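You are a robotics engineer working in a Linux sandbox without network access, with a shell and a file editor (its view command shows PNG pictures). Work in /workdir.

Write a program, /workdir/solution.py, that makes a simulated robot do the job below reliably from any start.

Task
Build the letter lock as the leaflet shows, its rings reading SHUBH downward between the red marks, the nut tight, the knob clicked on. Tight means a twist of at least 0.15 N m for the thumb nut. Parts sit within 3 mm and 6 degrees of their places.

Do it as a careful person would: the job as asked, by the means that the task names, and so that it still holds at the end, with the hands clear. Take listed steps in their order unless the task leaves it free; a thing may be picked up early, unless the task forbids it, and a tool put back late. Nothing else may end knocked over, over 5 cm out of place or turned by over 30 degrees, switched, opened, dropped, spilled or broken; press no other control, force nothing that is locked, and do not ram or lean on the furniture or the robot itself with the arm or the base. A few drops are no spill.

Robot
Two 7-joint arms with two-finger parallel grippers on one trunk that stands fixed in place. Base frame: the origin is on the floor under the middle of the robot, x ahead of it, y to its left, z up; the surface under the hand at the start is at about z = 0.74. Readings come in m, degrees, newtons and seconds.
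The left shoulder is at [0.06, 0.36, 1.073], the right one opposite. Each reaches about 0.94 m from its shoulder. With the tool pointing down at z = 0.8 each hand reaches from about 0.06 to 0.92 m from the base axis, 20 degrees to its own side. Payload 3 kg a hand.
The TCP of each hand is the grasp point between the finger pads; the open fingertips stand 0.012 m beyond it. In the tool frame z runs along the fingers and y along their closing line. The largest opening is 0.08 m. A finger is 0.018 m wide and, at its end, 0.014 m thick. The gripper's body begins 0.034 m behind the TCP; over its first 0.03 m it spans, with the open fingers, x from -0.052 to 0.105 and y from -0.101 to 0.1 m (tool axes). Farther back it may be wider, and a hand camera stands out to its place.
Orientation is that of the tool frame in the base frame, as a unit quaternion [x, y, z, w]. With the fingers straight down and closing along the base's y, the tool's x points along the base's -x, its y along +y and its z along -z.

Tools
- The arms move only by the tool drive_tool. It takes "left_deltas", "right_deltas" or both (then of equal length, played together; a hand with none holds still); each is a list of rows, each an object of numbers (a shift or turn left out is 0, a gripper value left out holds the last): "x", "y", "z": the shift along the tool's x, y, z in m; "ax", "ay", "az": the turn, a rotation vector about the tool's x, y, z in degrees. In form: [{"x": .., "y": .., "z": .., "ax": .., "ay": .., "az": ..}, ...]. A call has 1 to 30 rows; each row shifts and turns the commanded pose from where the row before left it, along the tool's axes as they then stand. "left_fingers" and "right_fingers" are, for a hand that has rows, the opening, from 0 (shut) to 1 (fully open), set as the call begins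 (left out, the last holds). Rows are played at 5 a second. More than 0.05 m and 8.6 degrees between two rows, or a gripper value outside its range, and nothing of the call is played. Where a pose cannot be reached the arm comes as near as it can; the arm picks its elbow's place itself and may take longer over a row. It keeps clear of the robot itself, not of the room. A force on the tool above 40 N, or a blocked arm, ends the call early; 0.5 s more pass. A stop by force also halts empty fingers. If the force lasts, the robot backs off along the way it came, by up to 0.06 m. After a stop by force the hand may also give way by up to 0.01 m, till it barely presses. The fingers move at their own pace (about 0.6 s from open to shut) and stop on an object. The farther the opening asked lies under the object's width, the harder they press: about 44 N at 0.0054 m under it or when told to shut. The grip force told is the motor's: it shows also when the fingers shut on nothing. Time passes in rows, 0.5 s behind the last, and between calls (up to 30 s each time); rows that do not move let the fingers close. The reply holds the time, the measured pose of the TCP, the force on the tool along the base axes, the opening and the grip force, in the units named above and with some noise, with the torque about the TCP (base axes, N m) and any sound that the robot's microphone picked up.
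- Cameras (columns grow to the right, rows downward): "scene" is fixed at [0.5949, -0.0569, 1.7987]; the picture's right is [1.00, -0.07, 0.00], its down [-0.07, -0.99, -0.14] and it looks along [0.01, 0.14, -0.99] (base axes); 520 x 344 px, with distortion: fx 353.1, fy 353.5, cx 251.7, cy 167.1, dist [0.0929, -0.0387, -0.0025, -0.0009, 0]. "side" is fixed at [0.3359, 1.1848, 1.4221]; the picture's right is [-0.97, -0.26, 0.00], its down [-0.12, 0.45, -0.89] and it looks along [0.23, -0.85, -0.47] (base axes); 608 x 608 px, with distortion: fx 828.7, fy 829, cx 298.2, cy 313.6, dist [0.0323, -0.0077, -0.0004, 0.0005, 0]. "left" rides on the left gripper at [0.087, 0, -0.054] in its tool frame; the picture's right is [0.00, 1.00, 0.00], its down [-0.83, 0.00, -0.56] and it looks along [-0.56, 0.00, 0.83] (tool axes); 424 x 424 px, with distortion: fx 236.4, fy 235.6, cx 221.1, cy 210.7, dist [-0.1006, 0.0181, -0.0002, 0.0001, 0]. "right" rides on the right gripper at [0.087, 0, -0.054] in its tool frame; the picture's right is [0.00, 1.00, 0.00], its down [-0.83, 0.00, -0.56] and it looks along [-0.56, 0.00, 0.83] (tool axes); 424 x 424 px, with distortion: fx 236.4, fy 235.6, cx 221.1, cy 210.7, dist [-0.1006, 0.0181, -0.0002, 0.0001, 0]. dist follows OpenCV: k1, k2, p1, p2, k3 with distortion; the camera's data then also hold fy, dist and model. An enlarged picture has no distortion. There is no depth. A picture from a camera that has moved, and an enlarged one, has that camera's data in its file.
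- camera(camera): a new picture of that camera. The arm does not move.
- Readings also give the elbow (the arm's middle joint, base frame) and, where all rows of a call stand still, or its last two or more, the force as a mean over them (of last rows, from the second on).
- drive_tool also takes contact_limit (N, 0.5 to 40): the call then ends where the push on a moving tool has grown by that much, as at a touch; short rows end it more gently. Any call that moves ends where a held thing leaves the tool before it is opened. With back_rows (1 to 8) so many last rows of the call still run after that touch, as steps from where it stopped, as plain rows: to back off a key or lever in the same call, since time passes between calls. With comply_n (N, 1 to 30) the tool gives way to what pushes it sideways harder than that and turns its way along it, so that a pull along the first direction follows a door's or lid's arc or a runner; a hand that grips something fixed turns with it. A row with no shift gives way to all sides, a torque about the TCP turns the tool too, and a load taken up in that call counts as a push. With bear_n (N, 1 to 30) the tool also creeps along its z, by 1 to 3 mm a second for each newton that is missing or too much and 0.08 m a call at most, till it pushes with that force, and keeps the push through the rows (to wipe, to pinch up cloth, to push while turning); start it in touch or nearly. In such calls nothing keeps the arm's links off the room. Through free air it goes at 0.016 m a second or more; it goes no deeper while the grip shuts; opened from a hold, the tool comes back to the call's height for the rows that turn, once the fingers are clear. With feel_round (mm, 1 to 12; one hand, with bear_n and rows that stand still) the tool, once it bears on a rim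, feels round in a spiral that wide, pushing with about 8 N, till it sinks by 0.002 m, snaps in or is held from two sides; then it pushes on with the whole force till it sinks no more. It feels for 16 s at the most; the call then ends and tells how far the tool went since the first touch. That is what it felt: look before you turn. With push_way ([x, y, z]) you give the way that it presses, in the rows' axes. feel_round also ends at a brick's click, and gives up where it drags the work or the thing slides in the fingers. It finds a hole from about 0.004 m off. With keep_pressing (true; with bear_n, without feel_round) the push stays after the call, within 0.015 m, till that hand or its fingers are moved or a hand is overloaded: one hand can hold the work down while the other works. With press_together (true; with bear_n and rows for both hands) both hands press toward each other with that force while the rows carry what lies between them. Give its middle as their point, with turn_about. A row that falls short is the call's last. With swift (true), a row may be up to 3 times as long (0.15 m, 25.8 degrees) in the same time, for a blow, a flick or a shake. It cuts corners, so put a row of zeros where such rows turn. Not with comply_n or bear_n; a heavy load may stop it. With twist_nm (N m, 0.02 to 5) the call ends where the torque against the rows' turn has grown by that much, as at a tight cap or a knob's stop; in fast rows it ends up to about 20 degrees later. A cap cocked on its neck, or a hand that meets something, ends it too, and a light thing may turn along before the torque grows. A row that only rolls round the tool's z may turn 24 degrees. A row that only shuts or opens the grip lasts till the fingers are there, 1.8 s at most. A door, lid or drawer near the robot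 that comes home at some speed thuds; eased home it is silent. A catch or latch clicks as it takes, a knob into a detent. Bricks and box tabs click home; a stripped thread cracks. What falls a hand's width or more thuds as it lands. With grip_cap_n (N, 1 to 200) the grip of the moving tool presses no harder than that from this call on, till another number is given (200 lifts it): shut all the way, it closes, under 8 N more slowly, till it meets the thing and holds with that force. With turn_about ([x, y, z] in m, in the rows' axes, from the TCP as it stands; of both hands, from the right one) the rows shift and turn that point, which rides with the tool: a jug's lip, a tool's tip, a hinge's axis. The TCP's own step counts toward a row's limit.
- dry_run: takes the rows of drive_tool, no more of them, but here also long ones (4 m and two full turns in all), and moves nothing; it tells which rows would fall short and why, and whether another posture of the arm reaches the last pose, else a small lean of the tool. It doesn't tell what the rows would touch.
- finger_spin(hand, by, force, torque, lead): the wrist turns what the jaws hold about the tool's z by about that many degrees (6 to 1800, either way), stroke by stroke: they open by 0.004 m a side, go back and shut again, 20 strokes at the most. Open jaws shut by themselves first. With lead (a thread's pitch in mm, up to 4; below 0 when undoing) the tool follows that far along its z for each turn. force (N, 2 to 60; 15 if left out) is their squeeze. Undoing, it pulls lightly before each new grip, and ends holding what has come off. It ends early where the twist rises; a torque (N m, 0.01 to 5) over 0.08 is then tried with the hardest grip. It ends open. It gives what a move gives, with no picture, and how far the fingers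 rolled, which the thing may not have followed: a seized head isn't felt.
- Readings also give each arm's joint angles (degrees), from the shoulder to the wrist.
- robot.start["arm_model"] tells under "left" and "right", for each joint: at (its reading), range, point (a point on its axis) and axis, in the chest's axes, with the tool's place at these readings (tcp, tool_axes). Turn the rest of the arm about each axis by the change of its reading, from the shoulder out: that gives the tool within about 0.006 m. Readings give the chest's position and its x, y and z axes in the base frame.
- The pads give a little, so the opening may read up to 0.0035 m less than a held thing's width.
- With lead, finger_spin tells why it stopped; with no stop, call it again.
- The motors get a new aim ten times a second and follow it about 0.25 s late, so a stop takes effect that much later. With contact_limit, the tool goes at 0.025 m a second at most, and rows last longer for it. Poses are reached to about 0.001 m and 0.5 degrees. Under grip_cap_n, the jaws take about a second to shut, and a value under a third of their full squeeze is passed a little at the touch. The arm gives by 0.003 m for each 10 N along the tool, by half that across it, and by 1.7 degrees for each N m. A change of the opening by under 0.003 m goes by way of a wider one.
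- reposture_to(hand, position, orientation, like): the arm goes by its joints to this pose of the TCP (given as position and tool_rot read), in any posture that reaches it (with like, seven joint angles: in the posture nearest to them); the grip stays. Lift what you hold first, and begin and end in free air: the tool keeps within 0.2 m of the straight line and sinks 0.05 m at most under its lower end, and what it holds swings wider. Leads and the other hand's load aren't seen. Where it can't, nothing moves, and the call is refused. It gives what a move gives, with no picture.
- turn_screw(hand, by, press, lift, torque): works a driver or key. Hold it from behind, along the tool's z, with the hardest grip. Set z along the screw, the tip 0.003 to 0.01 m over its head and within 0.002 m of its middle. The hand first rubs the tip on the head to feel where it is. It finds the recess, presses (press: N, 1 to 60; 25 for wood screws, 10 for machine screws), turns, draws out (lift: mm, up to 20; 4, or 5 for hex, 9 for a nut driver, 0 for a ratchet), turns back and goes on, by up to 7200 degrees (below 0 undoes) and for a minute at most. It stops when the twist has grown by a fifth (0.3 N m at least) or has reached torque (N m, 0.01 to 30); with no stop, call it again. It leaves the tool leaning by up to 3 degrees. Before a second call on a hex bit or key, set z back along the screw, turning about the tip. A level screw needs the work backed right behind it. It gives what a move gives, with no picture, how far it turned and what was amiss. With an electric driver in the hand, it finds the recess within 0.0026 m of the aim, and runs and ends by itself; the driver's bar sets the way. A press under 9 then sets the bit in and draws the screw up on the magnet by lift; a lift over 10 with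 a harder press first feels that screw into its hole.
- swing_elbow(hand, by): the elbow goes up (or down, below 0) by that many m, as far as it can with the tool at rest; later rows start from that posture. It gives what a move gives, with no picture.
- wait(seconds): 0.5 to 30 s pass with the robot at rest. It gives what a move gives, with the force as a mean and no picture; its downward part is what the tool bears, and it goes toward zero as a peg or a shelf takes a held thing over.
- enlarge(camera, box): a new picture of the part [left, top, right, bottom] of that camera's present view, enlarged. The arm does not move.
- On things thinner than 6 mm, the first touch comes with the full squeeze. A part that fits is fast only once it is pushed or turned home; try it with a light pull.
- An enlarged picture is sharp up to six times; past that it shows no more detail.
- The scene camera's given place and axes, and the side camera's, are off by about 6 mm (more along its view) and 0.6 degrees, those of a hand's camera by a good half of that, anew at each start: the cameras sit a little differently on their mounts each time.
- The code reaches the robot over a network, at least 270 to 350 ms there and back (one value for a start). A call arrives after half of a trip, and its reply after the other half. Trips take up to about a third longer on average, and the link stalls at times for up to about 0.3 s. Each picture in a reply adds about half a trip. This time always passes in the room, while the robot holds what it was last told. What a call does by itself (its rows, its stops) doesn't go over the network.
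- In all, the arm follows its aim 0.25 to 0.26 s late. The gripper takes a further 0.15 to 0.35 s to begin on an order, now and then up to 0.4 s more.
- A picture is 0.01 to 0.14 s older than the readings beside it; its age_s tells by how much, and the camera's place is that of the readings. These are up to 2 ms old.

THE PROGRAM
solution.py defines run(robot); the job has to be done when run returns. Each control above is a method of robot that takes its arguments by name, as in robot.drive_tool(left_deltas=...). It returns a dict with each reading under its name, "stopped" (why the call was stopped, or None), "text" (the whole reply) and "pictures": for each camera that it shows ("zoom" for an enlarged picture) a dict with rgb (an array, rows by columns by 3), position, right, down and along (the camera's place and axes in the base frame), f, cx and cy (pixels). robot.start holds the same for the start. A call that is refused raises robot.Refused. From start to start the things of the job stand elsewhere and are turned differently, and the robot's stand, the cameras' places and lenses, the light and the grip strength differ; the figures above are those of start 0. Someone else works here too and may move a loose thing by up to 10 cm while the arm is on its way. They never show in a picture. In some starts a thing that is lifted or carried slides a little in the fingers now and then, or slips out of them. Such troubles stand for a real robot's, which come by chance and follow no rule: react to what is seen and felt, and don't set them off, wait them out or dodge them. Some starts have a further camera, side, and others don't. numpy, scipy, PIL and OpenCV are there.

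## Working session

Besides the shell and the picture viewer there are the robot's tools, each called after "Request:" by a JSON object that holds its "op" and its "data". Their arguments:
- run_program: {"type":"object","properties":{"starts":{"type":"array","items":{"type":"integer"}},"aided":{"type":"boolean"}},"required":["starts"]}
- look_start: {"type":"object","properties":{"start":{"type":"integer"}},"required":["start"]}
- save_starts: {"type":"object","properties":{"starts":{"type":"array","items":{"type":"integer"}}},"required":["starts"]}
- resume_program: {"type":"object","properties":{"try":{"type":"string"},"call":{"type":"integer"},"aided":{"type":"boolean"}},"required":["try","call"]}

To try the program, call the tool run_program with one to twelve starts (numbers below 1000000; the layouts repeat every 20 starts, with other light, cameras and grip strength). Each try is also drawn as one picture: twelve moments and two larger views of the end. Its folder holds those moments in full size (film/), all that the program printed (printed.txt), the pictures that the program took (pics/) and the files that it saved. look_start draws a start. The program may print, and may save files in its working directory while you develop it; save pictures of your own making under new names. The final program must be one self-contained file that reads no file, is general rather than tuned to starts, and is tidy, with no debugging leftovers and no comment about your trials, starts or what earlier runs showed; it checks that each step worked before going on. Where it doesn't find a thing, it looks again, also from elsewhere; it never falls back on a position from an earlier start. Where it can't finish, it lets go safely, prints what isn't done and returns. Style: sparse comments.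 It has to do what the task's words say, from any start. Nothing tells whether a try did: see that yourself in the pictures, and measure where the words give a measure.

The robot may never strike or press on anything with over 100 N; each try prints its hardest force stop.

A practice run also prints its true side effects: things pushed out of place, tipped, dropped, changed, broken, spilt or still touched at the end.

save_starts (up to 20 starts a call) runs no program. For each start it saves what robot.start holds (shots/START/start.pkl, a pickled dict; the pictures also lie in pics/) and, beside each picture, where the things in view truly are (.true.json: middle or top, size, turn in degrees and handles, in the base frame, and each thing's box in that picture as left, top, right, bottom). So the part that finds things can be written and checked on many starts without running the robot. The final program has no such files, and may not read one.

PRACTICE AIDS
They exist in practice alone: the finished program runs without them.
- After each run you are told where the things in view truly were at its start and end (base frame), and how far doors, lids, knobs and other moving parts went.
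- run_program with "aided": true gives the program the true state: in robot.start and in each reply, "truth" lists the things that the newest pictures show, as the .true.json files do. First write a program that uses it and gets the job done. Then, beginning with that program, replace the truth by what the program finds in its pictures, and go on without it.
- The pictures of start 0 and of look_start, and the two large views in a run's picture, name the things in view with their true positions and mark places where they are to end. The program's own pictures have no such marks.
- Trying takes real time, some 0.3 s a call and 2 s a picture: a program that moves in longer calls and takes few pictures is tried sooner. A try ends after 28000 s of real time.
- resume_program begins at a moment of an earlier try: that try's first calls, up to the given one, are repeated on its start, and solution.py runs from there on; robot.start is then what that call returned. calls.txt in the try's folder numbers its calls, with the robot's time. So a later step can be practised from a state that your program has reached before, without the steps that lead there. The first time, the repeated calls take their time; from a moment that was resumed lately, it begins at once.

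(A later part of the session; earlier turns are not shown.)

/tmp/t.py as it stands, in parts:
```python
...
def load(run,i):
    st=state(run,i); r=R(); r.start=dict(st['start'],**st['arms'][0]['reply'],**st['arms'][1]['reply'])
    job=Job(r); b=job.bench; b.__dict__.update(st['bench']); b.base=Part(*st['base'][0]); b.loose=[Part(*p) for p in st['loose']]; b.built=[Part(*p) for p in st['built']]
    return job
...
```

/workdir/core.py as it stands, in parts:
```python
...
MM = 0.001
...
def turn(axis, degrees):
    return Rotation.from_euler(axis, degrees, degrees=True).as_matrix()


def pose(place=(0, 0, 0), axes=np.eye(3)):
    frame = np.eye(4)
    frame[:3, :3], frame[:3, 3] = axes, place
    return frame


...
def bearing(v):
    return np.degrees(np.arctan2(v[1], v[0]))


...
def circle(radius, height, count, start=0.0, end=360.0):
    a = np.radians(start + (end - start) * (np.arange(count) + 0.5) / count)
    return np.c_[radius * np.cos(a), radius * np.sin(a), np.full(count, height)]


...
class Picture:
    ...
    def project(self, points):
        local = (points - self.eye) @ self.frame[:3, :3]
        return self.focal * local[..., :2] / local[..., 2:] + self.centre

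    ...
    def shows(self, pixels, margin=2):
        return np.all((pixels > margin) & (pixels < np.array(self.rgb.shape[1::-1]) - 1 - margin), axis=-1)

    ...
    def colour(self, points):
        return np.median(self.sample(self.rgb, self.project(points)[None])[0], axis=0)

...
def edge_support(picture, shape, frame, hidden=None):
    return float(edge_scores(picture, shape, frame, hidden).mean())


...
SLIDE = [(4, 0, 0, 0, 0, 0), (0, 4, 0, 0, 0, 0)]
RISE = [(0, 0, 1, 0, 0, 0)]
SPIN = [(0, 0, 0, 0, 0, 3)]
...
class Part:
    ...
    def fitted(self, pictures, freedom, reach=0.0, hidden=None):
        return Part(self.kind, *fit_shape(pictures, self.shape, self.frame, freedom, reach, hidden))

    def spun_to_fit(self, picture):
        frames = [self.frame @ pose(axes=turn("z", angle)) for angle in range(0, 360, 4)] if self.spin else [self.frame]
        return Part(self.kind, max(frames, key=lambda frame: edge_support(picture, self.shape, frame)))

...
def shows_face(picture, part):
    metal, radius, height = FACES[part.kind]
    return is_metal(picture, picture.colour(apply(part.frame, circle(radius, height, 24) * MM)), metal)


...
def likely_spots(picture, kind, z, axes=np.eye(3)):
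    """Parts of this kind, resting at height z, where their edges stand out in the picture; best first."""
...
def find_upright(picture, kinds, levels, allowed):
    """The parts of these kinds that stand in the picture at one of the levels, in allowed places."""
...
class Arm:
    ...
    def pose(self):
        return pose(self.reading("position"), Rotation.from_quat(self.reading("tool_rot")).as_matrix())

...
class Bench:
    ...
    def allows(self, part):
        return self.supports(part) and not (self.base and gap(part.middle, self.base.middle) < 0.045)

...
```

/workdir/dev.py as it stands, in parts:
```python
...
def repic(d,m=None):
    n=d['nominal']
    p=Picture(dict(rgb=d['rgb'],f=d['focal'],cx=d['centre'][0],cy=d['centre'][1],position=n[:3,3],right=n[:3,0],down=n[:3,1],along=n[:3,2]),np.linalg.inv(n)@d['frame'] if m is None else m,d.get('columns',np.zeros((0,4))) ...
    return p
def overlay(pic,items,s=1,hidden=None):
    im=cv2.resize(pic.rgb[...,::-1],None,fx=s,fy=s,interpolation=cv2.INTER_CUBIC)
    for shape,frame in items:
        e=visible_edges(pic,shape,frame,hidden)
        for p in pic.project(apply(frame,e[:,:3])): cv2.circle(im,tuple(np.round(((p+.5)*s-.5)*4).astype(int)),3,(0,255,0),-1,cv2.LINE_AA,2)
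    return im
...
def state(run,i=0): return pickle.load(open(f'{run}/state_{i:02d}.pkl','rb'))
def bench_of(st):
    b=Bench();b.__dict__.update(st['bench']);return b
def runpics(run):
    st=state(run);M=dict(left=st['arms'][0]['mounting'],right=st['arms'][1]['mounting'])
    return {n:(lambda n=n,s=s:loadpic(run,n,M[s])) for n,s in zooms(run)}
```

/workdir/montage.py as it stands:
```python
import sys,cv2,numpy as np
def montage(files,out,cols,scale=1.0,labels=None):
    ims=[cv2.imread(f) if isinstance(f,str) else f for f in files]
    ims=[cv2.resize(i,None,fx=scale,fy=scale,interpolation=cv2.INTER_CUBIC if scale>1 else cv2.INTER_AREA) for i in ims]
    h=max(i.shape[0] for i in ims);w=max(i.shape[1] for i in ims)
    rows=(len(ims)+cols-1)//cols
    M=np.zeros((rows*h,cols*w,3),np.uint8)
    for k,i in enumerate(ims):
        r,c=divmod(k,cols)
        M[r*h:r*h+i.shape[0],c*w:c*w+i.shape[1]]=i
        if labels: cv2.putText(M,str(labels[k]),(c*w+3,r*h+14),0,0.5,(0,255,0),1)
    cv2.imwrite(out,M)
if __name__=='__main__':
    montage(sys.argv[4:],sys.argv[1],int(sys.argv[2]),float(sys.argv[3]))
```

Request:
{"op": "run_program", "data": {"starts": [200,201,202,203,204,205,206,207,208,209,210,211], "aided": true}}

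```text
start 200: the program ran to its end; ended at 225 s after 85 calls; force stops 0; side effects: none; picture: runs/021_start200/film.png
truly, at the start (base frame, m): steel hub middle [0.564, 0.2, 0.764], turned 131.0 degrees; letter ring middle [0.574, -0.037, 0.763], turned -20.0 degrees; steel hub middle [0.574, 0.281, 0.764], turned -90.0 degrees; letter ring middle [0.574, -0.115, 0.763], turned 110.0 degrees; steel hub middle [0.574, 0.349, 0.764], turned -90.0 degrees; letter ring middle [0.574, -0.193, 0.763], turned -130.0 degrees; steel hub middle [0.629, 0.236, 0.764], turned -122.0 degrees; letter ring middle [0.649, -0.076, 0.763], turned 40.0 degrees; steel hub middle [0.637, 0.306, 0.764], turned 150.0 degrees; letter ring middle [0.649, -0.154, 0.763], turned -70.0 degrees; copper spacer middle [0.464, 0.38, 0.744], turned 6.0 degrees; shackle bar middle [0.734, -0.052, 0.811], turned -90.0 degrees; end plate middle [0.734, 0.25, 0.771], turned -90.0 degrees; thumb nut middle [0.717, -0.112, 0.767], turned 77.0 degrees; bar knob middle [0.734, -0.192, 0.771], turned -90.0 degrees; lock spindle middle [0.629, 0.095, 0.812], turned -90.0 degrees
truly, at the end (base frame, m): steel hub middle [0.564, 0.2, 0.764], turned 131.0 degrees; letter ring middle [0.574, -0.037, 0.763], turned -20.0 degrees; steel hub middle [0.574, 0.281, 0.764], turned -90.0 degrees; letter ring middle [0.574, -0.115, 0.763], turned 110.0 degrees; steel hub middle [0.574, 0.349, 0.764], turned -90.0 degrees; letter ring middle [0.574, -0.193, 0.763], turned -130.0 degrees; steel hub middle [0.629, 0.236, 0.764], turned -122.0 degrees; letter ring middle [0.649, -0.076, 0.763], turned 40.0 degrees; steel hub middle [0.637, 0.306, 0.764], turned 150.0 degrees;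 letter ring middle [0.649, -0.154, 0.763], turned -70.0 degrees; copper spacer middle [0.464, 0.38, 0.744], turned 6.0 degrees; shackle bar middle [0.734, -0.052, 0.811], turned -90.0 degrees; end plate middle [0.734, 0.25, 0.771], turned -90.0 degrees; thumb nut middle [0.717, -0.112, 0.767], turned 77.0 degrees; bar knob middle [0.734, -0.192, 0.771], turned -90.0 degrees; lock spindle middle [0.629, 0.095, 0.812], turned -90.0 degrees

start 201: the program ran to its end; ended at 229 s after 86 calls; force stops 0; side effects: none; picture: runs/021_start201/film.png
truly, at the start (base frame, m): steel hub middle [0.674, 0.063, 0.764], turned -90.0 degrees; letter ring middle [0.661, -0.19, 0.763], turned -79.0 degrees; steel hub middle [0.674, 0.131, 0.764], turned -90.0 degrees; letter ring middle [0.674, -0.265, 0.763], turned 110.0 degrees; steel hub middle [0.674, 0.199, 0.764], turned -90.0 degrees; letter ring middle [0.674, -0.343, 0.763], turned -130.0 degrees; steel hub middle [0.743, 0.11, 0.764], turned 95.0 degrees; letter ring middle [0.749, -0.226, 0.763], turned 40.0 degrees; steel hub middle [0.744, 0.165, 0.764], turned -90.0 degrees; letter ring middle [0.749, -0.304, 0.763], turned -70.0 degrees; copper spacer middle [0.805, 0.18, 0.762], turned 29.0 degrees; shackle bar middle [0.834, -0.202, 0.811], turned -90.0 degrees; end plate middle [0.834, 0.1, 0.771], turned -90.0 degrees; thumb nut middle [0.834, -0.277, 0.767], turned -90.0 degrees; bar knob middle [0.832, -0.322, 0.771], turned 170.0 degrees; lock spindle middle [0.729, -0.055, 0.812], turned -90.0 degrees
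truly, at the end (base frame, m): steel hub middle [0.674, 0.063, 0.764], turned -90.0 degrees; letter ring middle [0.661, -0.19, 0.763], turned -79.0 degrees; steel hub middle [0.674, 0.131, 0.764], turned -90.0 degrees; letter ring middle [0.674, -0.265, 0.763], turned 110.0 degrees; steel hub middle [0.674, 0.199, 0.764], turned -90.0 degrees; letter ring middle [0.674, -0.343, 0.763], turned -130.0 degrees; steel hub middle [0.743, 0.11, 0.764], turned 95.0 degrees; letter ring middle [0.749, -0.226, 0.763], turned 40.0 degrees; steel hub middle [0.744, 0.165, 0.764], turned -90.0 degrees; letter ring middle [0.749, -0.304, 0.763], turned -70.0 degrees; copper spacer middle [0.805, 0.18, 0.762], turned 29.0 degrees; shackle bar middle [0.834, -0.202, 0.811], turned -90.0 degrees; end plate middle [0.834, 0.1, 0.771], turned -90.0 degrees; thumb nut middle [0.834, -0.277, 0.767], turned -90.0 degrees; bar knob middle [0.832, -0.322, 0.771], turned 170.0 degrees; lock spindle middle [0.729, -0.055, 0.812], turned -90.0 degrees

start 202: the program ran to its end; ended at 220 s after 83 calls; force stops 0; side effects: none; picture: runs/021_start202/film.png
truly, at the start (base frame, m): steel hub middle [0.574, 0.163, 0.764], turned -90.0 degrees; letter ring middle [0.574, -0.087, 0.763], turned -20.0 degrees; steel hub middle [0.567, 0.225, 0.764], turned -2.0 degrees; letter ring middle [0.574, -0.165, 0.763], turned 110.0 degrees; steel hub middle [0.578, 0.284, 0.764], turned 11.0 degrees; letter ring middle [0.574, -0.243, 0.763], turned -130.0 degrees; steel hub middle [0.643, 0.21, 0.764], turned -27.0 degrees; letter ring middle [0.649, -0.126, 0.763], turned 40.0 degrees; steel hub middle [0.644, 0.265, 0.764], turned -90.0 degrees; letter ring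 middle [0.649, -0.204, 0.763], turned -70.0 degrees; copper spacer middle [0.772, 0.178, 0.762], turned 4.0 degrees; shackle bar middle [0.734, -0.102, 0.811], turned -90.0 degrees; end plate middle [0.734, 0.2, 0.771], turned -90.0 degrees; thumb nut middle [0.717, -0.173, 0.767], turned -11.0 degrees; bar knob middle [0.734, -0.242, 0.771], turned -90.0 degrees; lock spindle middle [0.629, 0.045, 0.812], turned -90.0 degrees
truly, at the end (base frame, m): steel hub middle [0.574, 0.163, 0.764], turned -90.0 degrees; letter ring middle [0.574, -0.087, 0.763], turned -20.0 degrees; steel hub middle [0.567, 0.225, 0.764], turned -2.0 degrees; letter ring middle [0.574, -0.165, 0.763], turned 110.0 degrees; steel hub middle [0.578, 0.284, 0.764], turned 11.0 degrees; letter ring middle [0.574, -0.243, 0.763], turned -130.0 degrees; steel hub middle [0.643, 0.21, 0.764], turned -27.0 degrees; letter ring middle [0.649, -0.126, 0.763], turned 40.0 degrees; steel hub middle [0.644, 0.265, 0.764], turned -90.0 degrees; letter ring middle [0.649, -0.204, 0.763], turned -70.0 degrees; copper spacer middle [0.772, 0.178, 0.762], turned 4.0 degrees; shackle bar middle [0.734, -0.102, 0.811], turned -90.0 degrees; end plate middle [0.734, 0.2, 0.771], turned -90.0 degrees; thumb nut middle [0.717, -0.173, 0.767], turned -11.0 degrees; bar knob middle [0.734, -0.242, 0.771], turned -90.0 degrees; lock spindle middle [0.629, 0.045, 0.812], turned -90.0 degrees

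start 203: the program ran to its end; ended at 215 s after 84 calls; force stops 0; side effects: none; picture: runs/021_start203/film.png
truly, at the start (base frame, m): steel hub middle [0.574, 0.113, 0.764], turned -90.0 degrees; letter ring middle [0.574, -0.137, 0.763], turned -20.0 degrees; steel hub middle [0.557, 0.175, 0.764], turned 154.0 degrees; letter ring middle [0.56, -0.213, 0.763], turned -50.0 degrees; steel hub middle [0.574, 0.249, 0.764], turned -90.0 degrees; letter ring middle [0.574, -0.293, 0.763], turned -130.0 degrees; steel hub middle [0.644, 0.147, 0.764], turned -90.0 degrees; letter ring middle [0.649, -0.176, 0.763], turned 40.0 degrees; steel hub middle [0.638, 0.195, 0.764], turned 96.0 degrees; letter ring middle [0.649, -0.254, 0.763], turned -70.0 degrees; copper spacer middle [0.572, 0.003, 0.762], turned -44.0 degrees; shackle bar middle [0.734, -0.152, 0.811], turned -90.0 degrees; end plate middle [0.734, 0.15, 0.771], turned -90.0 degrees; thumb nut middle [0.734, -0.227, 0.767], turned -90.0 degrees; bar knob middle [0.734, -0.292, 0.771], turned -90.0 degrees; lock spindle middle [0.629, -0.005, 0.812], turned -90.0 degrees
truly, at the end (base frame, m): steel hub middle [0.574, 0.113, 0.764], turned -90.0 degrees; letter ring middle [0.574, -0.137, 0.763], turned -20.0 degrees; steel hub middle [0.557, 0.175, 0.764], turned 154.0 degrees; letter ring middle [0.56, -0.213, 0.763], turned -50.0 degrees; steel hub middle [0.574, 0.249, 0.764], turned -90.0 degrees; letter ring middle [0.574, -0.293, 0.763], turned -130.0 degrees; steel hub middle [0.644, 0.147, 0.764], turned -90.0 degrees; letter ring middle [0.649, -0.176, 0.763], turned 40.0 degrees; steel hub middle [0.638, 0.195, 0.764], turned 96.0 degrees; letter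 ring middle [0.649, -0.254, 0.763], turned -70.0 degrees; copper spacer middle [0.572, 0.003, 0.762], turned -44.0 degrees; shackle bar middle [0.734, -0.152, 0.811], turned -90.0 degrees; end plate middle [0.734, 0.15, 0.771], turned -90.0 degrees; thumb nut middle [0.734, -0.227, 0.767], turned -90.0 degrees; bar knob middle [0.734, -0.292, 0.771], turned -90.0 degrees; lock spindle middle [0.629, -0.005, 0.812], turned -90.0 degrees

start 204: the program ran to its end; ended at 224 s after 86 calls; force stops 0; side effects: none; picture: runs/021_start204/film.png
truly, at the start (base frame, m): steel hub middle [0.624, 0.213, 0.764], turned -90.0 degrees; letter ring middle [0.624, -0.037, 0.763], turned -20.0 degrees; steel hub middle [0.611, 0.295, 0.764], turned -100.0 degrees; letter ring middle [0.624, -0.115, 0.763], turned 110.0 degrees; steel hub middle [0.624, 0.349, 0.764], turned -90.0 degrees; letter ring middle [0.624, -0.193, 0.763], turned -130.0 degrees; steel hub middle [0.694, 0.247, 0.764], turned -90.0 degrees; letter ring middle [0.699, -0.076, 0.763], turned 40.0 degrees; steel hub middle [0.679, 0.322, 0.764], turned 11.0 degrees; letter ring middle [0.699, -0.154, 0.763], turned -70.0 degrees; copper spacer middle [0.603, 0.142, 0.762], turned -150.0 degrees; shackle bar middle [0.784, -0.052, 0.811], turned -90.0 degrees; end plate middle [0.784, 0.25, 0.771], turned -90.0 degrees; thumb nut middle [0.784, -0.127, 0.767], turned -90.0 degrees; bar knob middle [0.784, -0.192, 0.771], turned -90.0 degrees; lock spindle middle [0.679, 0.095, 0.812], turned -90.0 degrees
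truly, at the end (base frame, m): steel hub middle [0.624, 0.213, 0.764], turned -90.0 degrees; letter ring middle [0.624, -0.037, 0.763], turned -20.0 degrees; steel hub middle [0.611, 0.295, 0.764], turned -100.0 degrees; letter ring middle [0.624, -0.115, 0.763], turned 110.0 degrees; steel hub middle [0.624, 0.349, 0.764], turned -90.0 degrees; letter ring middle [0.624, -0.193, 0.763], turned -130.0 degrees; steel hub middle [0.694, 0.247, 0.764], turned -90.0 degrees; letter ring middle [0.699, -0.076, 0.763], turned 40.0 degrees; steel hub middle [0.679, 0.322, 0.764], turned 11.0 degrees; letter ring middle [0.699, -0.154, 0.763], turned -70.0 degrees; copper spacer middle [0.603, 0.142, 0.762], turned -150.0 degrees; shackle bar middle [0.784, -0.052, 0.811], turned -90.0 degrees; end plate middle [0.784, 0.25, 0.771], turned -90.0 degrees; thumb nut middle [0.784, -0.127, 0.767], turned -90.0 degrees; bar knob middle [0.784, -0.192, 0.771], turned -90.0 degrees; lock spindle middle [0.679, 0.095, 0.812], turned -90.0 degrees

start 205: the program ran to its end; ended at 219 s after 86 calls; force stops 0; side effects: none; picture: runs/021_start205/film.png
truly, at the start (base frame, m): steel hub middle [0.624, 0.063, 0.764], turned -90.0 degrees; letter ring middle [0.624, -0.187, 0.763], turned -20.0 degrees; steel hub middle [0.624, 0.131, 0.764], turned -90.0 degrees; letter ring middle [0.624, -0.265, 0.763], turned 110.0 degrees; steel hub middle [0.624, 0.199, 0.764], turned -90.0 degrees; letter ring middle [0.624, -0.343, 0.763], turned -130.0 degrees; steel hub middle [0.71, 0.085, 0.764], turned -161.0 degrees; letter ring middle [0.699, -0.226, 0.763], turned 40.0 degrees; steel hub middle [0.694, 0.165, 0.764], turned -90.0 degrees;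 letter ring middle [0.699, -0.304, 0.763], turned -70.0 degrees; copper spacer middle [0.776, 0.173, 0.762], turned -14.0 degrees; shackle bar middle [0.784, -0.202, 0.811], turned -90.0 degrees; end plate middle [0.784, 0.1, 0.771], turned -90.0 degrees; thumb nut middle [0.804, -0.262, 0.767], turned 148.0 degrees; bar knob middle [0.784, -0.342, 0.771], turned -90.0 degrees; lock spindle middle [0.679, -0.055, 0.812], turned -90.0 degrees
truly, at the end (base frame, m): steel hub middle [0.624, 0.063, 0.764], turned -90.0 degrees; letter ring middle [0.624, -0.187, 0.763], turned -20.0 degrees; steel hub middle [0.624, 0.131, 0.764], turned -90.0 degrees; letter ring middle [0.624, -0.265, 0.763], turned 110.0 degrees; steel hub middle [0.624, 0.199, 0.764], turned -90.0 degrees; letter ring middle [0.624, -0.343, 0.763], turned -130.0 degrees; steel hub middle [0.71, 0.085, 0.764], turned -161.0 degrees; letter ring middle [0.699, -0.226, 0.763], turned 40.0 degrees; steel hub middle [0.694, 0.165, 0.764], turned -90.0 degrees; letter ring middle [0.699, -0.304, 0.763], turned -70.0 degrees; copper spacer middle [0.776, 0.173, 0.762], turned -14.0 degrees; shackle bar middle [0.784, -0.202, 0.811], turned -90.0 degrees; end plate middle [0.784, 0.1, 0.771], turned -90.0 degrees; thumb nut middle [0.804, -0.262, 0.767], turned 148.0 degrees; bar knob middle [0.784, -0.342, 0.771], turned -90.0 degrees; lock spindle middle [0.679, -0.055, 0.812], turned -90.0 degrees

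start 206: the program ran to its end; ended at 425 s after 169 calls; force stops 0; side effects: none; picture: runs/021_start206/film.png
truly, at the start (base frame, m): steel hub middle [0.624, 0.113, 0.764], turned -90.0 degrees; letter ring middle [0.624, -0.137, 0.763], turned -20.0 degrees; steel hub middle [0.624, 0.181, 0.764], turned -90.0 degrees; letter ring middle [0.624, -0.215, 0.763], turned 110.0 degrees; steel hub middle [0.624, 0.249, 0.764], turned -90.0 degrees; letter ring middle [0.624, -0.293, 0.763], turned -130.0 degrees; steel hub middle [0.678, 0.157, 0.764], turned 101.0 degrees; letter ring middle [0.699, -0.176, 0.763], turned 40.0 degrees; steel hub middle [0.694, 0.215, 0.764], turned -90.0 degrees; letter ring middle [0.699, -0.254, 0.763], turned -70.0 degrees; copper spacer middle [0.772, -0.027, 0.762], turned -100.0 degrees; shackle bar middle [0.784, -0.152, 0.811], turned -90.0 degrees; end plate middle [0.784, 0.15, 0.771], turned -90.0 degrees; thumb nut middle [0.784, -0.227, 0.767], turned -90.0 degrees; bar knob middle [0.766, -0.303, 0.771], turned 21.0 degrees; lock spindle middle [0.679, -0.005, 0.812], turned -90.0 degrees
truly, at the end (base frame, m): steel hub middle [0.624, 0.113, 0.764], turned -90.0 degrees; letter ring middle [0.624, -0.137, 0.763], turned -20.0 degrees; steel hub middle [0.624, 0.181, 0.764], turned -90.0 degrees; letter ring middle [0.624, -0.215, 0.763], turned 110.0 degrees; steel hub middle [0.624, 0.249, 0.764], turned -90.0 degrees; letter ring middle [0.624, -0.293, 0.763], turned -130.0 degrees; steel hub middle [0.678, 0.157, 0.764], turned 101.0 degrees; letter ring middle [0.699, -0.176, 0.763], turned 40.0 degrees; steel hub middle [0.694, 0.215, 0.764], turned -90.0 degrees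; letter ring middle [0.699, -0.254, 0.763], turned -70.0 degrees; copper spacer middle [0.772, -0.027, 0.762], turned -100.0 degrees; shackle bar middle [0.784, -0.152, 0.811], turned -90.0 degrees; end plate middle [0.784, 0.15, 0.771], turned -90.0 degrees; thumb nut middle [0.784, -0.227, 0.767], turned -90.0 degrees; bar knob middle [0.766, -0.303, 0.771], turned 21.0 degrees; lock spindle middle [0.679, -0.005, 0.812], turned -90.0 degrees
the spindle was not found

start 207: the program ran to its end; ended at 215 s after 84 calls; force stops 0; side effects: none; picture: runs/021_start207/film.png
truly, at the start (base frame, m): steel hub middle [0.578, 0.135, 0.764], turned 8.0 degrees; letter ring middle [0.574, -0.137, 0.763], turned -20.0 degrees; steel hub middle [0.574, 0.181, 0.764], turned -90.0 degrees; letter ring middle [0.574, -0.215, 0.763], turned 110.0 degrees; steel hub middle [0.574, 0.249, 0.764], turned -90.0 degrees; letter ring middle [0.574, -0.293, 0.763], turned -130.0 degrees; steel hub middle [0.644, 0.147, 0.764], turned -90.0 degrees; letter ring middle [0.649, -0.176, 0.763], turned 40.0 degrees; steel hub middle [0.663, 0.199, 0.764], turned -154.0 degrees; letter ring middle [0.649, -0.254, 0.763], turned -70.0 degrees; copper spacer middle [0.762, 0.357, 0.762], turned 72.0 degrees; shackle bar middle [0.734, -0.152, 0.811], turned -90.0 degrees; end plate middle [0.734, 0.15, 0.771], turned -90.0 degrees; thumb nut middle [0.734, -0.227, 0.767], turned -90.0 degrees; bar knob middle [0.739, -0.308, 0.771], turned -104.0 degrees; lock spindle middle [0.629, -0.005, 0.812], turned -90.0 degrees
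truly, at the end (base frame, m): steel hub middle [0.578, 0.135, 0.764], turned 8.0 degrees; letter ring middle [0.574, -0.137, 0.763], turned -20.0 degrees; steel hub middle [0.574, 0.181, 0.764], turned -90.0 degrees; letter ring middle [0.574, -0.215, 0.763], turned 110.0 degrees; steel hub middle [0.574, 0.249, 0.764], turned -90.0 degrees; letter ring middle [0.574, -0.293, 0.763], turned -130.0 degrees; steel hub middle [0.644, 0.147, 0.764], turned -90.0 degrees; letter ring middle [0.649, -0.176, 0.763], turned 40.0 degrees; steel hub middle [0.663, 0.199, 0.764], turned -154.0 degrees; letter ring middle [0.649, -0.254, 0.763], turned -70.0 degrees; copper spacer middle [0.762, 0.357, 0.762], turned 72.0 degrees; shackle bar middle [0.734, -0.152, 0.811], turned -90.0 degrees; end plate middle [0.734, 0.15, 0.771], turned -90.0 degrees; thumb nut middle [0.734, -0.227, 0.767], turned -90.0 degrees; bar knob middle [0.739, -0.308, 0.771], turned -104.0 degrees; lock spindle middle [0.629, -0.005, 0.812], turned -90.0 degrees

start 208: the program ran to its end; ended at 230 s after 86 calls; force stops 0; side effects: none; picture: runs/021_start208/film.png
truly, at the start (base frame, m): steel hub middle [0.674, 0.213, 0.764], turned -90.0 degrees; letter ring middle [0.674, -0.037, 0.763], turned -20.0 degrees; steel hub middle [0.674, 0.281, 0.764], turned -90.0 degrees; letter ring middle [0.674, -0.115, 0.763], turned 110.0 degrees; steel hub middle [0.685, 0.348, 0.764], turned 167.0 degrees; letter ring middle [0.674, -0.193, 0.763], turned -130.0 degrees; steel hub middle [0.744, 0.247, 0.764], turned -90.0 degrees; letter ring middle [0.749, -0.076, 0.763], turned 40.0 degrees; steel hub middle [0.744, 0.315, 0.764], turned -90.0 degrees; letter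 ring middle [0.749, -0.154, 0.763], turned -70.0 degrees; copper spacer middle [0.861, 0.309, 0.762], turned 79.0 degrees; shackle bar middle [0.834, -0.052, 0.811], turned -90.0 degrees; end plate middle [0.834, 0.25, 0.771], turned -90.0 degrees; thumb nut middle [0.834, -0.127, 0.767], turned -90.0 degrees; bar knob middle [0.834, -0.192, 0.771], turned -90.0 degrees; lock spindle middle [0.729, 0.095, 0.812], turned -90.0 degrees
truly, at the end (base frame, m): steel hub middle [0.674, 0.213, 0.764], turned -90.0 degrees; letter ring middle [0.674, -0.037, 0.763], turned -20.0 degrees; steel hub middle [0.674, 0.281, 0.764], turned -90.0 degrees; letter ring middle [0.674, -0.115, 0.763], turned 110.0 degrees; steel hub middle [0.685, 0.348, 0.764], turned 167.0 degrees; letter ring middle [0.674, -0.193, 0.763], turned -130.0 degrees; steel hub middle [0.744, 0.247, 0.764], turned -90.0 degrees; letter ring middle [0.749, -0.076, 0.763], turned 40.0 degrees; steel hub middle [0.744, 0.315, 0.764], turned -90.0 degrees; letter ring middle [0.749, -0.154, 0.763], turned -70.0 degrees; copper spacer middle [0.861, 0.309, 0.762], turned 79.0 degrees; shackle bar middle [0.834, -0.052, 0.811], turned -90.0 degrees; end plate middle [0.834, 0.25, 0.771], turned -90.0 degrees; thumb nut middle [0.834, -0.127, 0.767], turned -90.0 degrees; bar knob middle [0.834, -0.192, 0.771], turned -90.0 degrees; lock spindle middle [0.729, 0.095, 0.812], turned -90.0 degrees

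start 209: the program ran to its end; ended at 225 s after 88 calls; force stops 0; side effects: none; picture: runs/021_start209/film.png
truly, at the start (base frame, m): steel hub middle [0.574, 0.113, 0.764], turned -90.0 degrees; letter ring middle [0.574, -0.137, 0.763], turned -20.0 degrees; steel hub middle [0.574, 0.181, 0.764], turned -90.0 degrees; letter ring middle [0.574, -0.215, 0.763], turned 110.0 degrees; steel hub middle [0.593, 0.265, 0.764], turned -128.0 degrees; letter ring middle [0.574, -0.293, 0.763], turned -130.0 degrees; steel hub middle [0.644, 0.147, 0.764], turned -90.0 degrees; letter ring middle [0.649, -0.176, 0.763], turned 40.0 degrees; steel hub middle [0.644, 0.215, 0.764], turned -90.0 degrees; letter ring middle [0.649, -0.254, 0.763], turned -70.0 degrees; copper spacer middle [0.776, 0.194, 0.762], turned 144.0 degrees; shackle bar middle [0.734, -0.152, 0.811], turned -90.0 degrees; end plate middle [0.734, 0.15, 0.771], turned -90.0 degrees; thumb nut middle [0.749, -0.213, 0.767], turned -52.0 degrees; bar knob middle [0.734, -0.292, 0.771], turned -90.0 degrees; lock spindle middle [0.629, -0.005, 0.812], turned -90.0 degrees
truly, at the end (base frame, m): steel hub middle [0.574, 0.113, 0.764], turned -90.0 degrees; letter ring middle [0.574, -0.137, 0.763], turned -20.0 degrees; steel hub middle [0.574, 0.181, 0.764], turned -90.0 degrees; letter ring middle [0.574, -0.215, 0.763], turned 110.0 degrees; steel hub middle [0.593, 0.265, 0.764], turned -128.0 degrees; letter ring middle [0.574, -0.293, 0.763], turned -130.0 degrees; steel hub middle [0.644, 0.147, 0.764], turned -90.0 degrees; letter ring middle [0.649, -0.176, 0.763], turned 40.0 degrees; steel hub middle [0.644, 0.215, 0.764], turned -90.0 degrees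; letter ring middle [0.649, -0.254, 0.763], turned -70.0 degrees; copper spacer middle [0.776, 0.194, 0.762], turned 144.0 degrees; shackle bar middle [0.734, -0.152, 0.811], turned -90.0 degrees; end plate middle [0.734, 0.15, 0.771], turned -90.0 degrees; thumb nut middle [0.749, -0.213, 0.767], turned -52.0 degrees; bar knob middle [0.734, -0.292, 0.771], turned -90.0 degrees; lock spindle middle [0.629, -0.005, 0.812], turned -90.0 degrees

start 210: the program ran to its end; ended at 222 s after 85 calls; force stops 0; side effects: none; picture: runs/021_start210/film.png
truly, at the start (base frame, m): steel hub middle [0.562, 0.149, 0.764], turned 106.0 degrees; letter ring middle [0.556, -0.069, 0.763], turned 122.0 degrees; steel hub middle [0.574, 0.231, 0.764], turned -90.0 degrees; letter ring middle [0.569, -0.156, 0.763], turned 0.0 degrees; steel hub middle [0.574, 0.299, 0.764], turned -90.0 degrees; letter ring middle [0.574, -0.243, 0.763], turned -130.0 degrees; steel hub middle [0.644, 0.179, 0.764], turned -21.0 degrees; letter ring middle [0.649, -0.126, 0.763], turned 40.0 degrees; steel hub middle [0.644, 0.265, 0.764], turned -90.0 degrees; letter ring middle [0.649, -0.204, 0.763], turned -70.0 degrees; copper spacer middle [0.72, 0.033, 0.762], turned -132.0 degrees; shackle bar middle [0.734, -0.102, 0.811], turned -90.0 degrees; end plate middle [0.734, 0.2, 0.771], turned -90.0 degrees; thumb nut middle [0.734, -0.177, 0.767], turned -90.0 degrees; bar knob middle [0.734, -0.242, 0.771], turned -90.0 degrees; lock spindle middle [0.629, 0.045, 0.812], turned -90.0 degrees
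truly, at the end (base frame, m): steel hub middle [0.562, 0.149, 0.764], turned 106.0 degrees; letter ring middle [0.556, -0.069, 0.763], turned 122.0 degrees; steel hub middle [0.574, 0.231, 0.764], turned -90.0 degrees; letter ring middle [0.569, -0.156, 0.763], turned 0.0 degrees; steel hub middle [0.574, 0.299, 0.764], turned -90.0 degrees; letter ring middle [0.574, -0.243, 0.763], turned -130.0 degrees; steel hub middle [0.644, 0.179, 0.764], turned -21.0 degrees; letter ring middle [0.649, -0.126, 0.763], turned 40.0 degrees; steel hub middle [0.644, 0.265, 0.764], turned -90.0 degrees; letter ring middle [0.649, -0.204, 0.763], turned -70.0 degrees; copper spacer middle [0.72, 0.033, 0.762], turned -132.0 degrees; shackle bar middle [0.734, -0.102, 0.811], turned -90.0 degrees; end plate middle [0.734, 0.2, 0.771], turned -90.0 degrees; thumb nut middle [0.734, -0.177, 0.767], turned -90.0 degrees; bar knob middle [0.734, -0.242, 0.771], turned -90.0 degrees; lock spindle middle [0.629, 0.045, 0.812], turned -90.0 degrees

start 211: the program ran to its end; ended at 224 s after 86 calls; force stops 0; side effects: none; picture: runs/021_start211/film.png
truly, at the start (base frame, m): steel hub middle [0.574, 0.063, 0.764], turned -90.0 degrees; letter ring middle [0.574, -0.187, 0.763], turned -20.0 degrees; steel hub middle [0.574, 0.131, 0.764], turned -90.0 degrees; letter ring middle [0.574, -0.265, 0.763], turned 110.0 degrees; steel hub middle [0.574, 0.199, 0.764], turned -90.0 degrees; letter ring middle [0.574, -0.343, 0.763], turned -130.0 degrees; steel hub middle [0.661, 0.111, 0.764], turned 73.0 degrees; letter ring middle [0.649, -0.226, 0.763], turned 40.0 degrees; steel hub middle [0.644, 0.165, 0.764], turned -90.0 degrees; letter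 ring middle [0.66, -0.31, 0.763], turned -169.0 degrees; copper spacer middle [0.694, 0.008, 0.762], turned -78.0 degrees; shackle bar middle [0.734, -0.202, 0.811], turned -90.0 degrees; end plate middle [0.734, 0.1, 0.771], turned -90.0 degrees; thumb nut middle [0.734, -0.277, 0.767], turned -90.0 degrees; bar knob middle [0.717, -0.322, 0.771], turned 92.0 degrees; lock spindle middle [0.629, -0.055, 0.812], turned -90.0 degrees
truly, at the end (base frame, m): steel hub middle [0.574, 0.063, 0.764], turned -90.0 degrees; letter ring middle [0.574, -0.187, 0.763], turned -20.0 degrees; steel hub middle [0.574, 0.131, 0.764], turned -90.0 degrees; letter ring middle [0.574, -0.265, 0.763], turned 110.0 degrees; steel hub middle [0.574, 0.199, 0.764], turned -90.0 degrees; letter ring middle [0.574, -0.343, 0.763], turned -130.0 degrees; steel hub middle [0.661, 0.111, 0.764], turned 73.0 degrees; letter ring middle [0.649, -0.226, 0.763], turned 40.0 degrees; steel hub middle [0.644, 0.165, 0.764], turned -90.0 degrees; letter ring middle [0.66, -0.31, 0.763], turned -169.0 degrees; copper spacer middle [0.694, 0.008, 0.762], turned -78.0 degrees; shackle bar middle [0.734, -0.202, 0.811], turned -90.0 degrees; end plate middle [0.734, 0.1, 0.771], turned -90.0 degrees; thumb nut middle [0.734, -0.277, 0.767], turned -90.0 degrees; bar knob middle [0.717, -0.322, 0.771], turned 92.0 degrees; lock spindle middle [0.629, -0.055, 0.812], turned -90.0 degrees
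```

```bash
cd /workdir; for d in runs/021_*; do echo "${d: -3} $(grep RESULT $d/log.txt | cut -c13-)"; grep TROUBLE $d/log.txt; done
```

```text
200 RESULT t140 miss ['knob'] false [] base 0.2 | ri 0.9 c1.09 y0 | nu 1.0 c1.20 | kn 1.0 c0.94 | ba 1.0 c0.95 | pl 0.3 c0.80 | sp 0.3 c0.92 TILT180 NOPLAN | hu 0.5 c0.91
201 RESULT t141 miss [] false [] base 0.4 | ri 0.9 c1.19 y-0 | nu 0.8 c1.20 | kn 0.9 c0.99 | ba 0.6 c1.02 | pl 0.3 c0.94 | sp 0.5 c1.01 | hu 0.6 c0.98
202 RESULT t132 miss [] false [] base 0.7 | ri 1.0 c1.06 y-1 | nu 1.5 c1.14 | kn 1.7 c0.96 | ba 1.4 c1.00 | pl 0.7 c0.98 | sp 0.7 c1.01 | hu 0.6 c0.95
203 RESULT t138 miss [] false [] base 0.9 | ri 0.8 c0.94 y-1 | nu 0.8 c1.06 | kn 0.9 c1.12 | ba 0.7 c0.84 | pl 0.3 c0.88 | sp 0.7 c0.91 | hu 0.8 c0.85
204 RESULT t136 miss [] false [] base 0.3 | ri 0.8 c1.05 y-0 | nu 0.9 c1.22 | kn 1.2 c1.03 | ba 1.2 c0.97 | pl 0.3 c0.97 | sp 0.4 c0.91 | hu 0.6 c0.99
205 RESULT t139 miss [] false [] base 0.5 | ri 1.0 c1.06 y1 | nu 0.8 c1.18 | kn 1.0 c1.04 | ba 0.8 c0.71 | pl 0.5 c0.93 | sp 0.7 c0.95 | hu 0.6 c0.89
206 RESULT t331 miss ['bar'] false [] base 0.8 | ri 1.0 c1.03 y0 | nu 0.9 c1.12 | kn 1.4 c1.04 | ba 1.0 c1.03 | pl 0.8 c1.05 | sp 1.0 c0.97 | hu 0.7 c1.03
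  64  160.2 TROUBLE Trouble('the spindle was not found')
207 RESULT t137 miss [] false [] base 0.8 | ri 1.1 c1.11 y0 | nu 0.9 c1.19 | kn 1.3 c1.09 | ba 0.7 c0.92 | pl 0.5 c0.98 | sp 0.5 c1.00 | hu 0.8 c0.95
208 RESULT t136 miss [] false [] base 0.5 | ri 0.7 c1.13 y-0 | nu 0.4 c1.15 NOPLAN | kn 0.6 c0.97 | ba 0.8 c0.93 | pl 0.7 c0.89 | sp 0.7 c1.04 | hu 0.7 c0.94
209 RESULT t145 miss [] false [] base 1.2 | ri 1.1 c1.14 y-0 | nu 0.8 c1.20 | kn 1.0 c1.05 | ba 1.3 c0.84 | pl 0.3 c1.13 | sp 0.3 c1.01 | hu 0.5 c1.06
210 RESULT t138 miss [] false [] base 0.3 | ri 0.7 c1.17 y-0 | nu 0.6 c1.20 | kn 0.8 c0.99 | ba 0.5 c1.11 | pl 0.3 c1.13 | sp 0.4 c1.02 | hu 0.8 c1.00
211 RESULT t144 miss [] false [] base 0.4 | ri 0.6 c1.04 y0 | nu 0.5 c1.19 | kn 0.7 c0.91 | ba 0.5 c1.09 | pl 0.3 c0.97 | sp 0.4 c1.01 | hu 0.5 c0.97
```

```bash
cd /workdir; grep -E "side|examine spacer" runs/021_*/log.txt | cut -c10-140; echo; grep -v steer runs/021_start206/log.txt | head -24 | cut -c1-170; grep -h " base \[" runs/021_*/log.txt runs/019_*/log.txt runs/016_*/log.txt | awk '{print $(NF-1), $NF}' | tr '\n' ';'
```

```text
start200/log.txt:  81  214.1 side 34.48 53.64
start200/log.txt:  81  214.1 examine spacer [464.4 380.  747.6] 1.08 tilt 180.00
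start201/log.txt:  82  218.1 side 57.17 18.81
start201/log.txt:  82  218.1 examine spacer [804.7 180.2 758.8] 1.12 tilt 0.00
start202/log.txt:  79  209.8 side 55.79 16.23
start202/log.txt:  79  209.8 examine spacer [771.2 178.8 758.9] 1.10 tilt 0.00
start203/log.txt:  80  205.7 side 47.13 26.06
start203/log.txt:  80  205.7 examine spacer [572.7   2.9 757.7] 0.98 tilt 0.00
start204/log.txt:  82  214.5 side 52.16 19.54
start204/log.txt:  82  214.5 examine spacer [603.4 142.2 757.2] 1.05 tilt 0.00
start205/log.txt:  82  208.5 side 55.98 14.86
start205/log.txt:  82  208.5 examine spacer [776.7 173.  757.7] 1.10 tilt 0.00
start206/log.txt: 164  409.3 side 52.26 11.07
start206/log.txt: 164  409.3 examine spacer [772.1 -26.3 758.8] 1.05 tilt 0.00
start207/log.txt:  80  205.2 side 57.29 15.13
start207/log.txt:  80  205.2 examine spacer [762.1 357.2 758.7] 1.12 tilt 0.00
start208/log.txt:  82  219.8 side 56.85 15.33
start208/log.txt:  82  219.8 examine spacer [860.4 309.6 758.7] 1.11 tilt 0.00
start209/log.txt:  84  215.1 side 58.56 18.19
start209/log.txt:  84  215.1 examine spacer [775.3 194.2 758.8] 1.14 tilt 0.00
start210/log.txt:  81  212.9 side 54.98 21.03
start210/log.txt:  81  212.9 examine spacer [719.8  33.1 758.1] 1.09 tilt 0.00
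start211/log.txt:  82  213.2 side 55.06 17.88
start211/log.txt:  82  213.2 examine spacer [693.9   8.2 758.3] 1.09 tilt 0.00

  23   52.6 map hu79 hu75 hu75 hu74 hu73 ri72 ri64 ri63 ri63 ri62
  37   86.4 cal right [ 3.7 -1.7  3.2] [-0.2  0.1  0.1] [ 624.5 -214.3  758.5] 0.75
  52  116.8 cal left [ 0.7  2.5 -8.7] [-0.  -0.2  0.4] [623.9 181.4 758.5] 0.89
  52  116.8 map ba68 hu80 hu77 hu76 hu76 hu73 kn42 nu81 pl87 ri74 ri71 ri71 ri69 ri68 sp78
  56  139.7 base [783.9 168.4 767. ] -89.99 0.58 0.09
  60  148.6 base [783.9 168.3 766.8] -90.10 0.54 0.19
  64  160.2 base [783.9 168.5 766.4] -90.08 0.62 0.02
  64  160.2 TROUBLE Trouble('the spindle was not found')
 103  231.2 map ba68 hu83 hu83 hu82 hu82 hu75 kn42 nu81 pl87 ri74 ri73 ri72 ri68 ri67 sp78
 118  266.6 cal right [ 3.  -2.1  2.7] [-0.3  0.3  0.1] [ 624.6 -214.3  758.4] 0.80
 133  296.9 cal left [-0.3  1.9 -8.8] [-0.2  0.1  0.3] [624.  181.4 757.9] 0.85
 133  296.9 map hu83 hu83 hu81 hu80 hu74 kn56 nu79 pl68 pl60 ri73 ri70 ri70 ri66 ri65 sp72
 138  330.8 base [679.2  13.8 764.6] -90.07 0.67 0.58
 138  330.8 == step 0 hub call 138
 142  340.8 read 0.93 0.38
 142  340.8 read 0.52 0.04
 142  340.8 examine ring [ 624.5 -136.2  758.7] 1.23 tilt 0.00
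 146  354.3 examine nut [ 784.  -226.4  759. ] 1.05 tilt 0.00
 150  365.1 examine knob [ 766.4 -301.9  758.3] 1.09 tilt 0.00
 154  376.9 examine bar [ 783.4 -151.6  765.3] 1.02 tilt 0.00
 159  392.6 mark 3.71 1.24
 159  392.6 examine plate [783.3 168.6 767.8] 1.03 tilt 0.00
 164  409.3 side 52.26 11.07
 164  409.3 examine spacer [772.1 -26.3 758.8] 1.05 tilt 0.00
0.57 0.57;0.52 0.60;0.61 0.62;0.35 0.62;0.69 0.64;0.65 0.57;0.58 0.09;0.54 0.19;0.62 0.02;0.67 0.58;0.64 0.59;0.71 0.62;0.67 0.58;0.64 0.63;0.69 0.60;0.61 0.57;0.40 0.61;0.66 0.61;0.65 0.59;0.58 0.51;0.57 0.60;0.61 0.57;0.60 0.62;0.62 0.62;0.65 0.63;0.63 0.62;0.64 0.62;0.57 0.56;0.59 0.54;0.66 0.60;0.50 0.08;0.65 0.55;0.67 0.57;0.70 0.60;0.69 0.62;0.64 0.59;0.60 0.61;0.67 0.60;0.61 0.57;0.63 0.58;
```

```bash
cd /workdir && python3 - <<'E'
from dev import *
ims=[]
for run,n in (('200',81),('201',82)):
    d,fr=pickle.load(open(f'runs/021_start{run}/fit_{n:04d}.pkl','rb')); p=repic(d)
    ims.append(cv2.resize(p.rgb[...,::-1],(450,450),interpolation=cv2.INTER_CUBIC))
run='runs/021_start206'; P=runpics(run); st=state(run); b=bench_of(st); c=np.array([.679,-.005,.772])
for n in list(P)[:10]:
    p=P[n]()
    if p.shows(p.project(c)):
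        px=p.project(c); print(n,px,p.rgb.shape,[(x.kind,x.middle/MM,round(x.support,2)) for x in find_upright(p,['plate'],b.levels,b.allows)], [(x.middle/MM,round(float(x.support),2),bool(shows_face(p,x))) for x in likely_spots(p,'plate',b.mat_z+.0085)[:4]], p.colour(np.array([.679,.013,.7725])+circle(.018,0,24)))
        ims.append(cv2.resize(p.rgb[...,::-1],(450,450),interpolation=cv2.INTER_CUBIC))
cv2.imwrite('v/m.png',np.hstack(ims[:4]))
E
```

```text
17 [199.35 385.94] (424, 424, 3) [('plate', array([678.07,  -4.28, 770.38]), np.float64(0.58))] [(array([696.27,  13.7 , 770.38]), 0.57, True), (array([ 640.83, -135.82,  770.38]), 0.52, True), (array([ 637.01, -133.26,  770.38]), 0.5, True), (array([696.31,  32.72, 770.38]), 0.3, False)] [249.5 195.5  81. ]
21 [ 58.87 219.67] (424, 424, 3) [] [(array([697.68,  13.27, 770.38]), 0.63, True), (array([917.25,  21.79, 770.38]), 0.37, True), (array([932.86, 110.03, 770.38]), 0.35, False), (array([919.38,  42.69, 770.38]), 0.35, True)] [255.  245.5 151.5]
```

View /workdir/v/m.png

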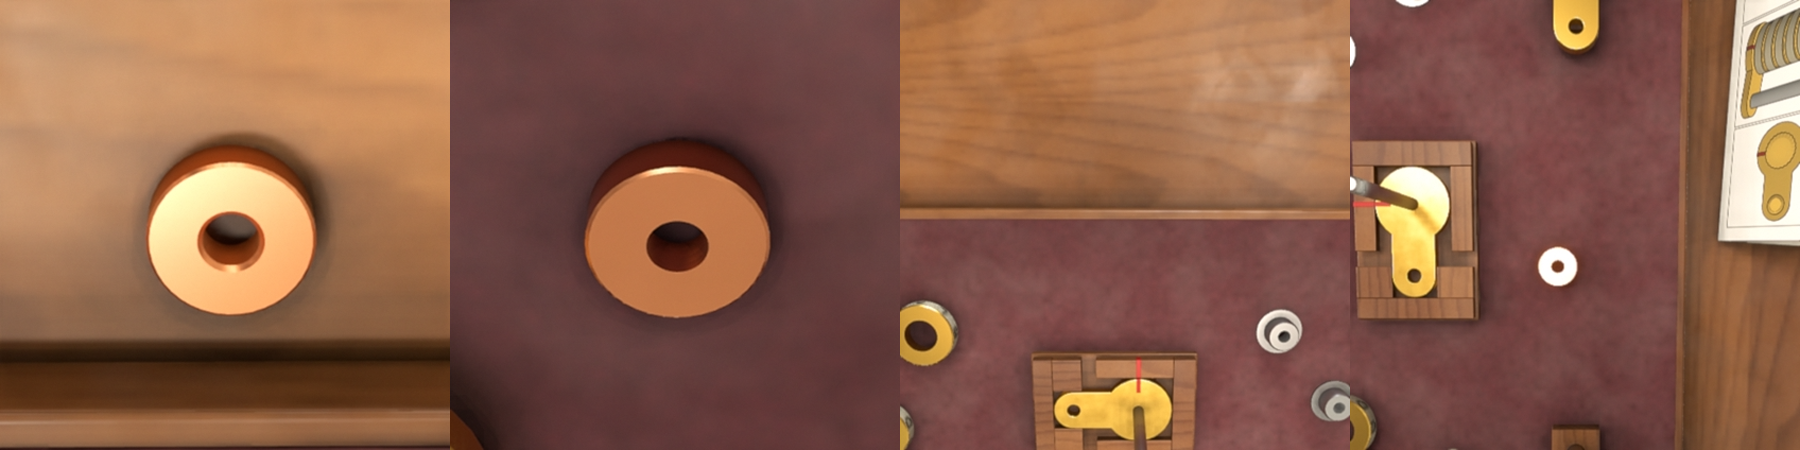

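```bash
cd /workdir && python3 - <<'E'
from dev import *
import json
for f in glob.glob('shots/0/pics/*scene*.true.json')[:1]:
    T=json.load(open(f)); T=T if isinstance(T,list) else T.get('things',T)
    print([t for t in T if 'spacer' in t['name']])
run='runs/021_start206'; P=runpics(run); st=state(run); b=bench_of(st); c=np.array([.679,-.005,.772]); ims=[]
for n in (17,21):
    p=P[n]()
    part=likely_spots(p,'plate',b.mat_z+.0085)[0]
    print(n,b.allows(part),shows_face(p,part)); s=part.spun_to_fit(p); print(bearing(s.frame[:3,0]),edge_support(p,s.shape,s.frame),s.frame[:3,3]/MM)
    print((np.array([edge_support(p,s.shape,part.frame@pose(axes=turn('z',a))) for a in range(0,360,4)])*100).astype(int))
    f=s.fitted([p],SLIDE+RISE+SPIN,0.003); print(f.support,f.frame[:3,3]/MM,bearing(f.frame[:3,0]),shows_face(p,f))
    im=overlay(p,[(f.shape,f.frame)],3); x,y=(p.project(c)*3).astype(int); im=cv2.copyMakeBorder(im,300,300,300,300,0)
    ims.append(im[y:y+600,x:x+600])
cv2.imwrite('v/m.png',np.hstack(ims))
E
```

```text
[{'name': 'copper spacer', 'centre': [0.464, 0.38, 0.744], 'size': [0.026, 0.025, 0.008], 'yaw': 6.0, 'tilt': 180, 'foot_top_z': [0.74, 0.748], 'box': [195, 76, 200, 85]}]
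17 True True
-91.99999999999999 0.42197775855819436 [678.27  13.7  766.38]
[40 40 40 39 39 38 38 37 35 33 32 30 27 26 24 23 23 22 21 23 22 20 20 20 21 21 23 20 20 21 20 21 22 22 21 21 23 23 21 22 23 21 21 22 23 23 23 22 21 20 23 23 22 25 25 23 23 26 25 26 25 26 27 26 28 29
 31 42 33 28 28 28 28 28 28 27 29 31 32 35 37 37 38 39 38 39 40 39 40 40]
0.5801837460987155 [678.51  13.75 765.75] -90.3365446509018 True
21 True True
164.0 0.39549284924981876 [679.68  13.27 766.38]
[22 22 21 21 21 22 22 21 22 22 22 23 21 22 21 21 21 20 21 22 21 20 20 20 21 21 22 21 21 21 22 23 24 26 29 31 33 33 35 38 39 39 38 38 39 39 39 39 39 38 38 38 34 33 31 30 28 30 29 28 28 28 30 30 29 30
 29 34 37 31 29 28 27 27 26 26 26 27 26 24 23 24 23 22 22 21 20 20 22 22]
0.40306629921339515 [679.51  13.56 766.01] 161.90131786014473 True
```

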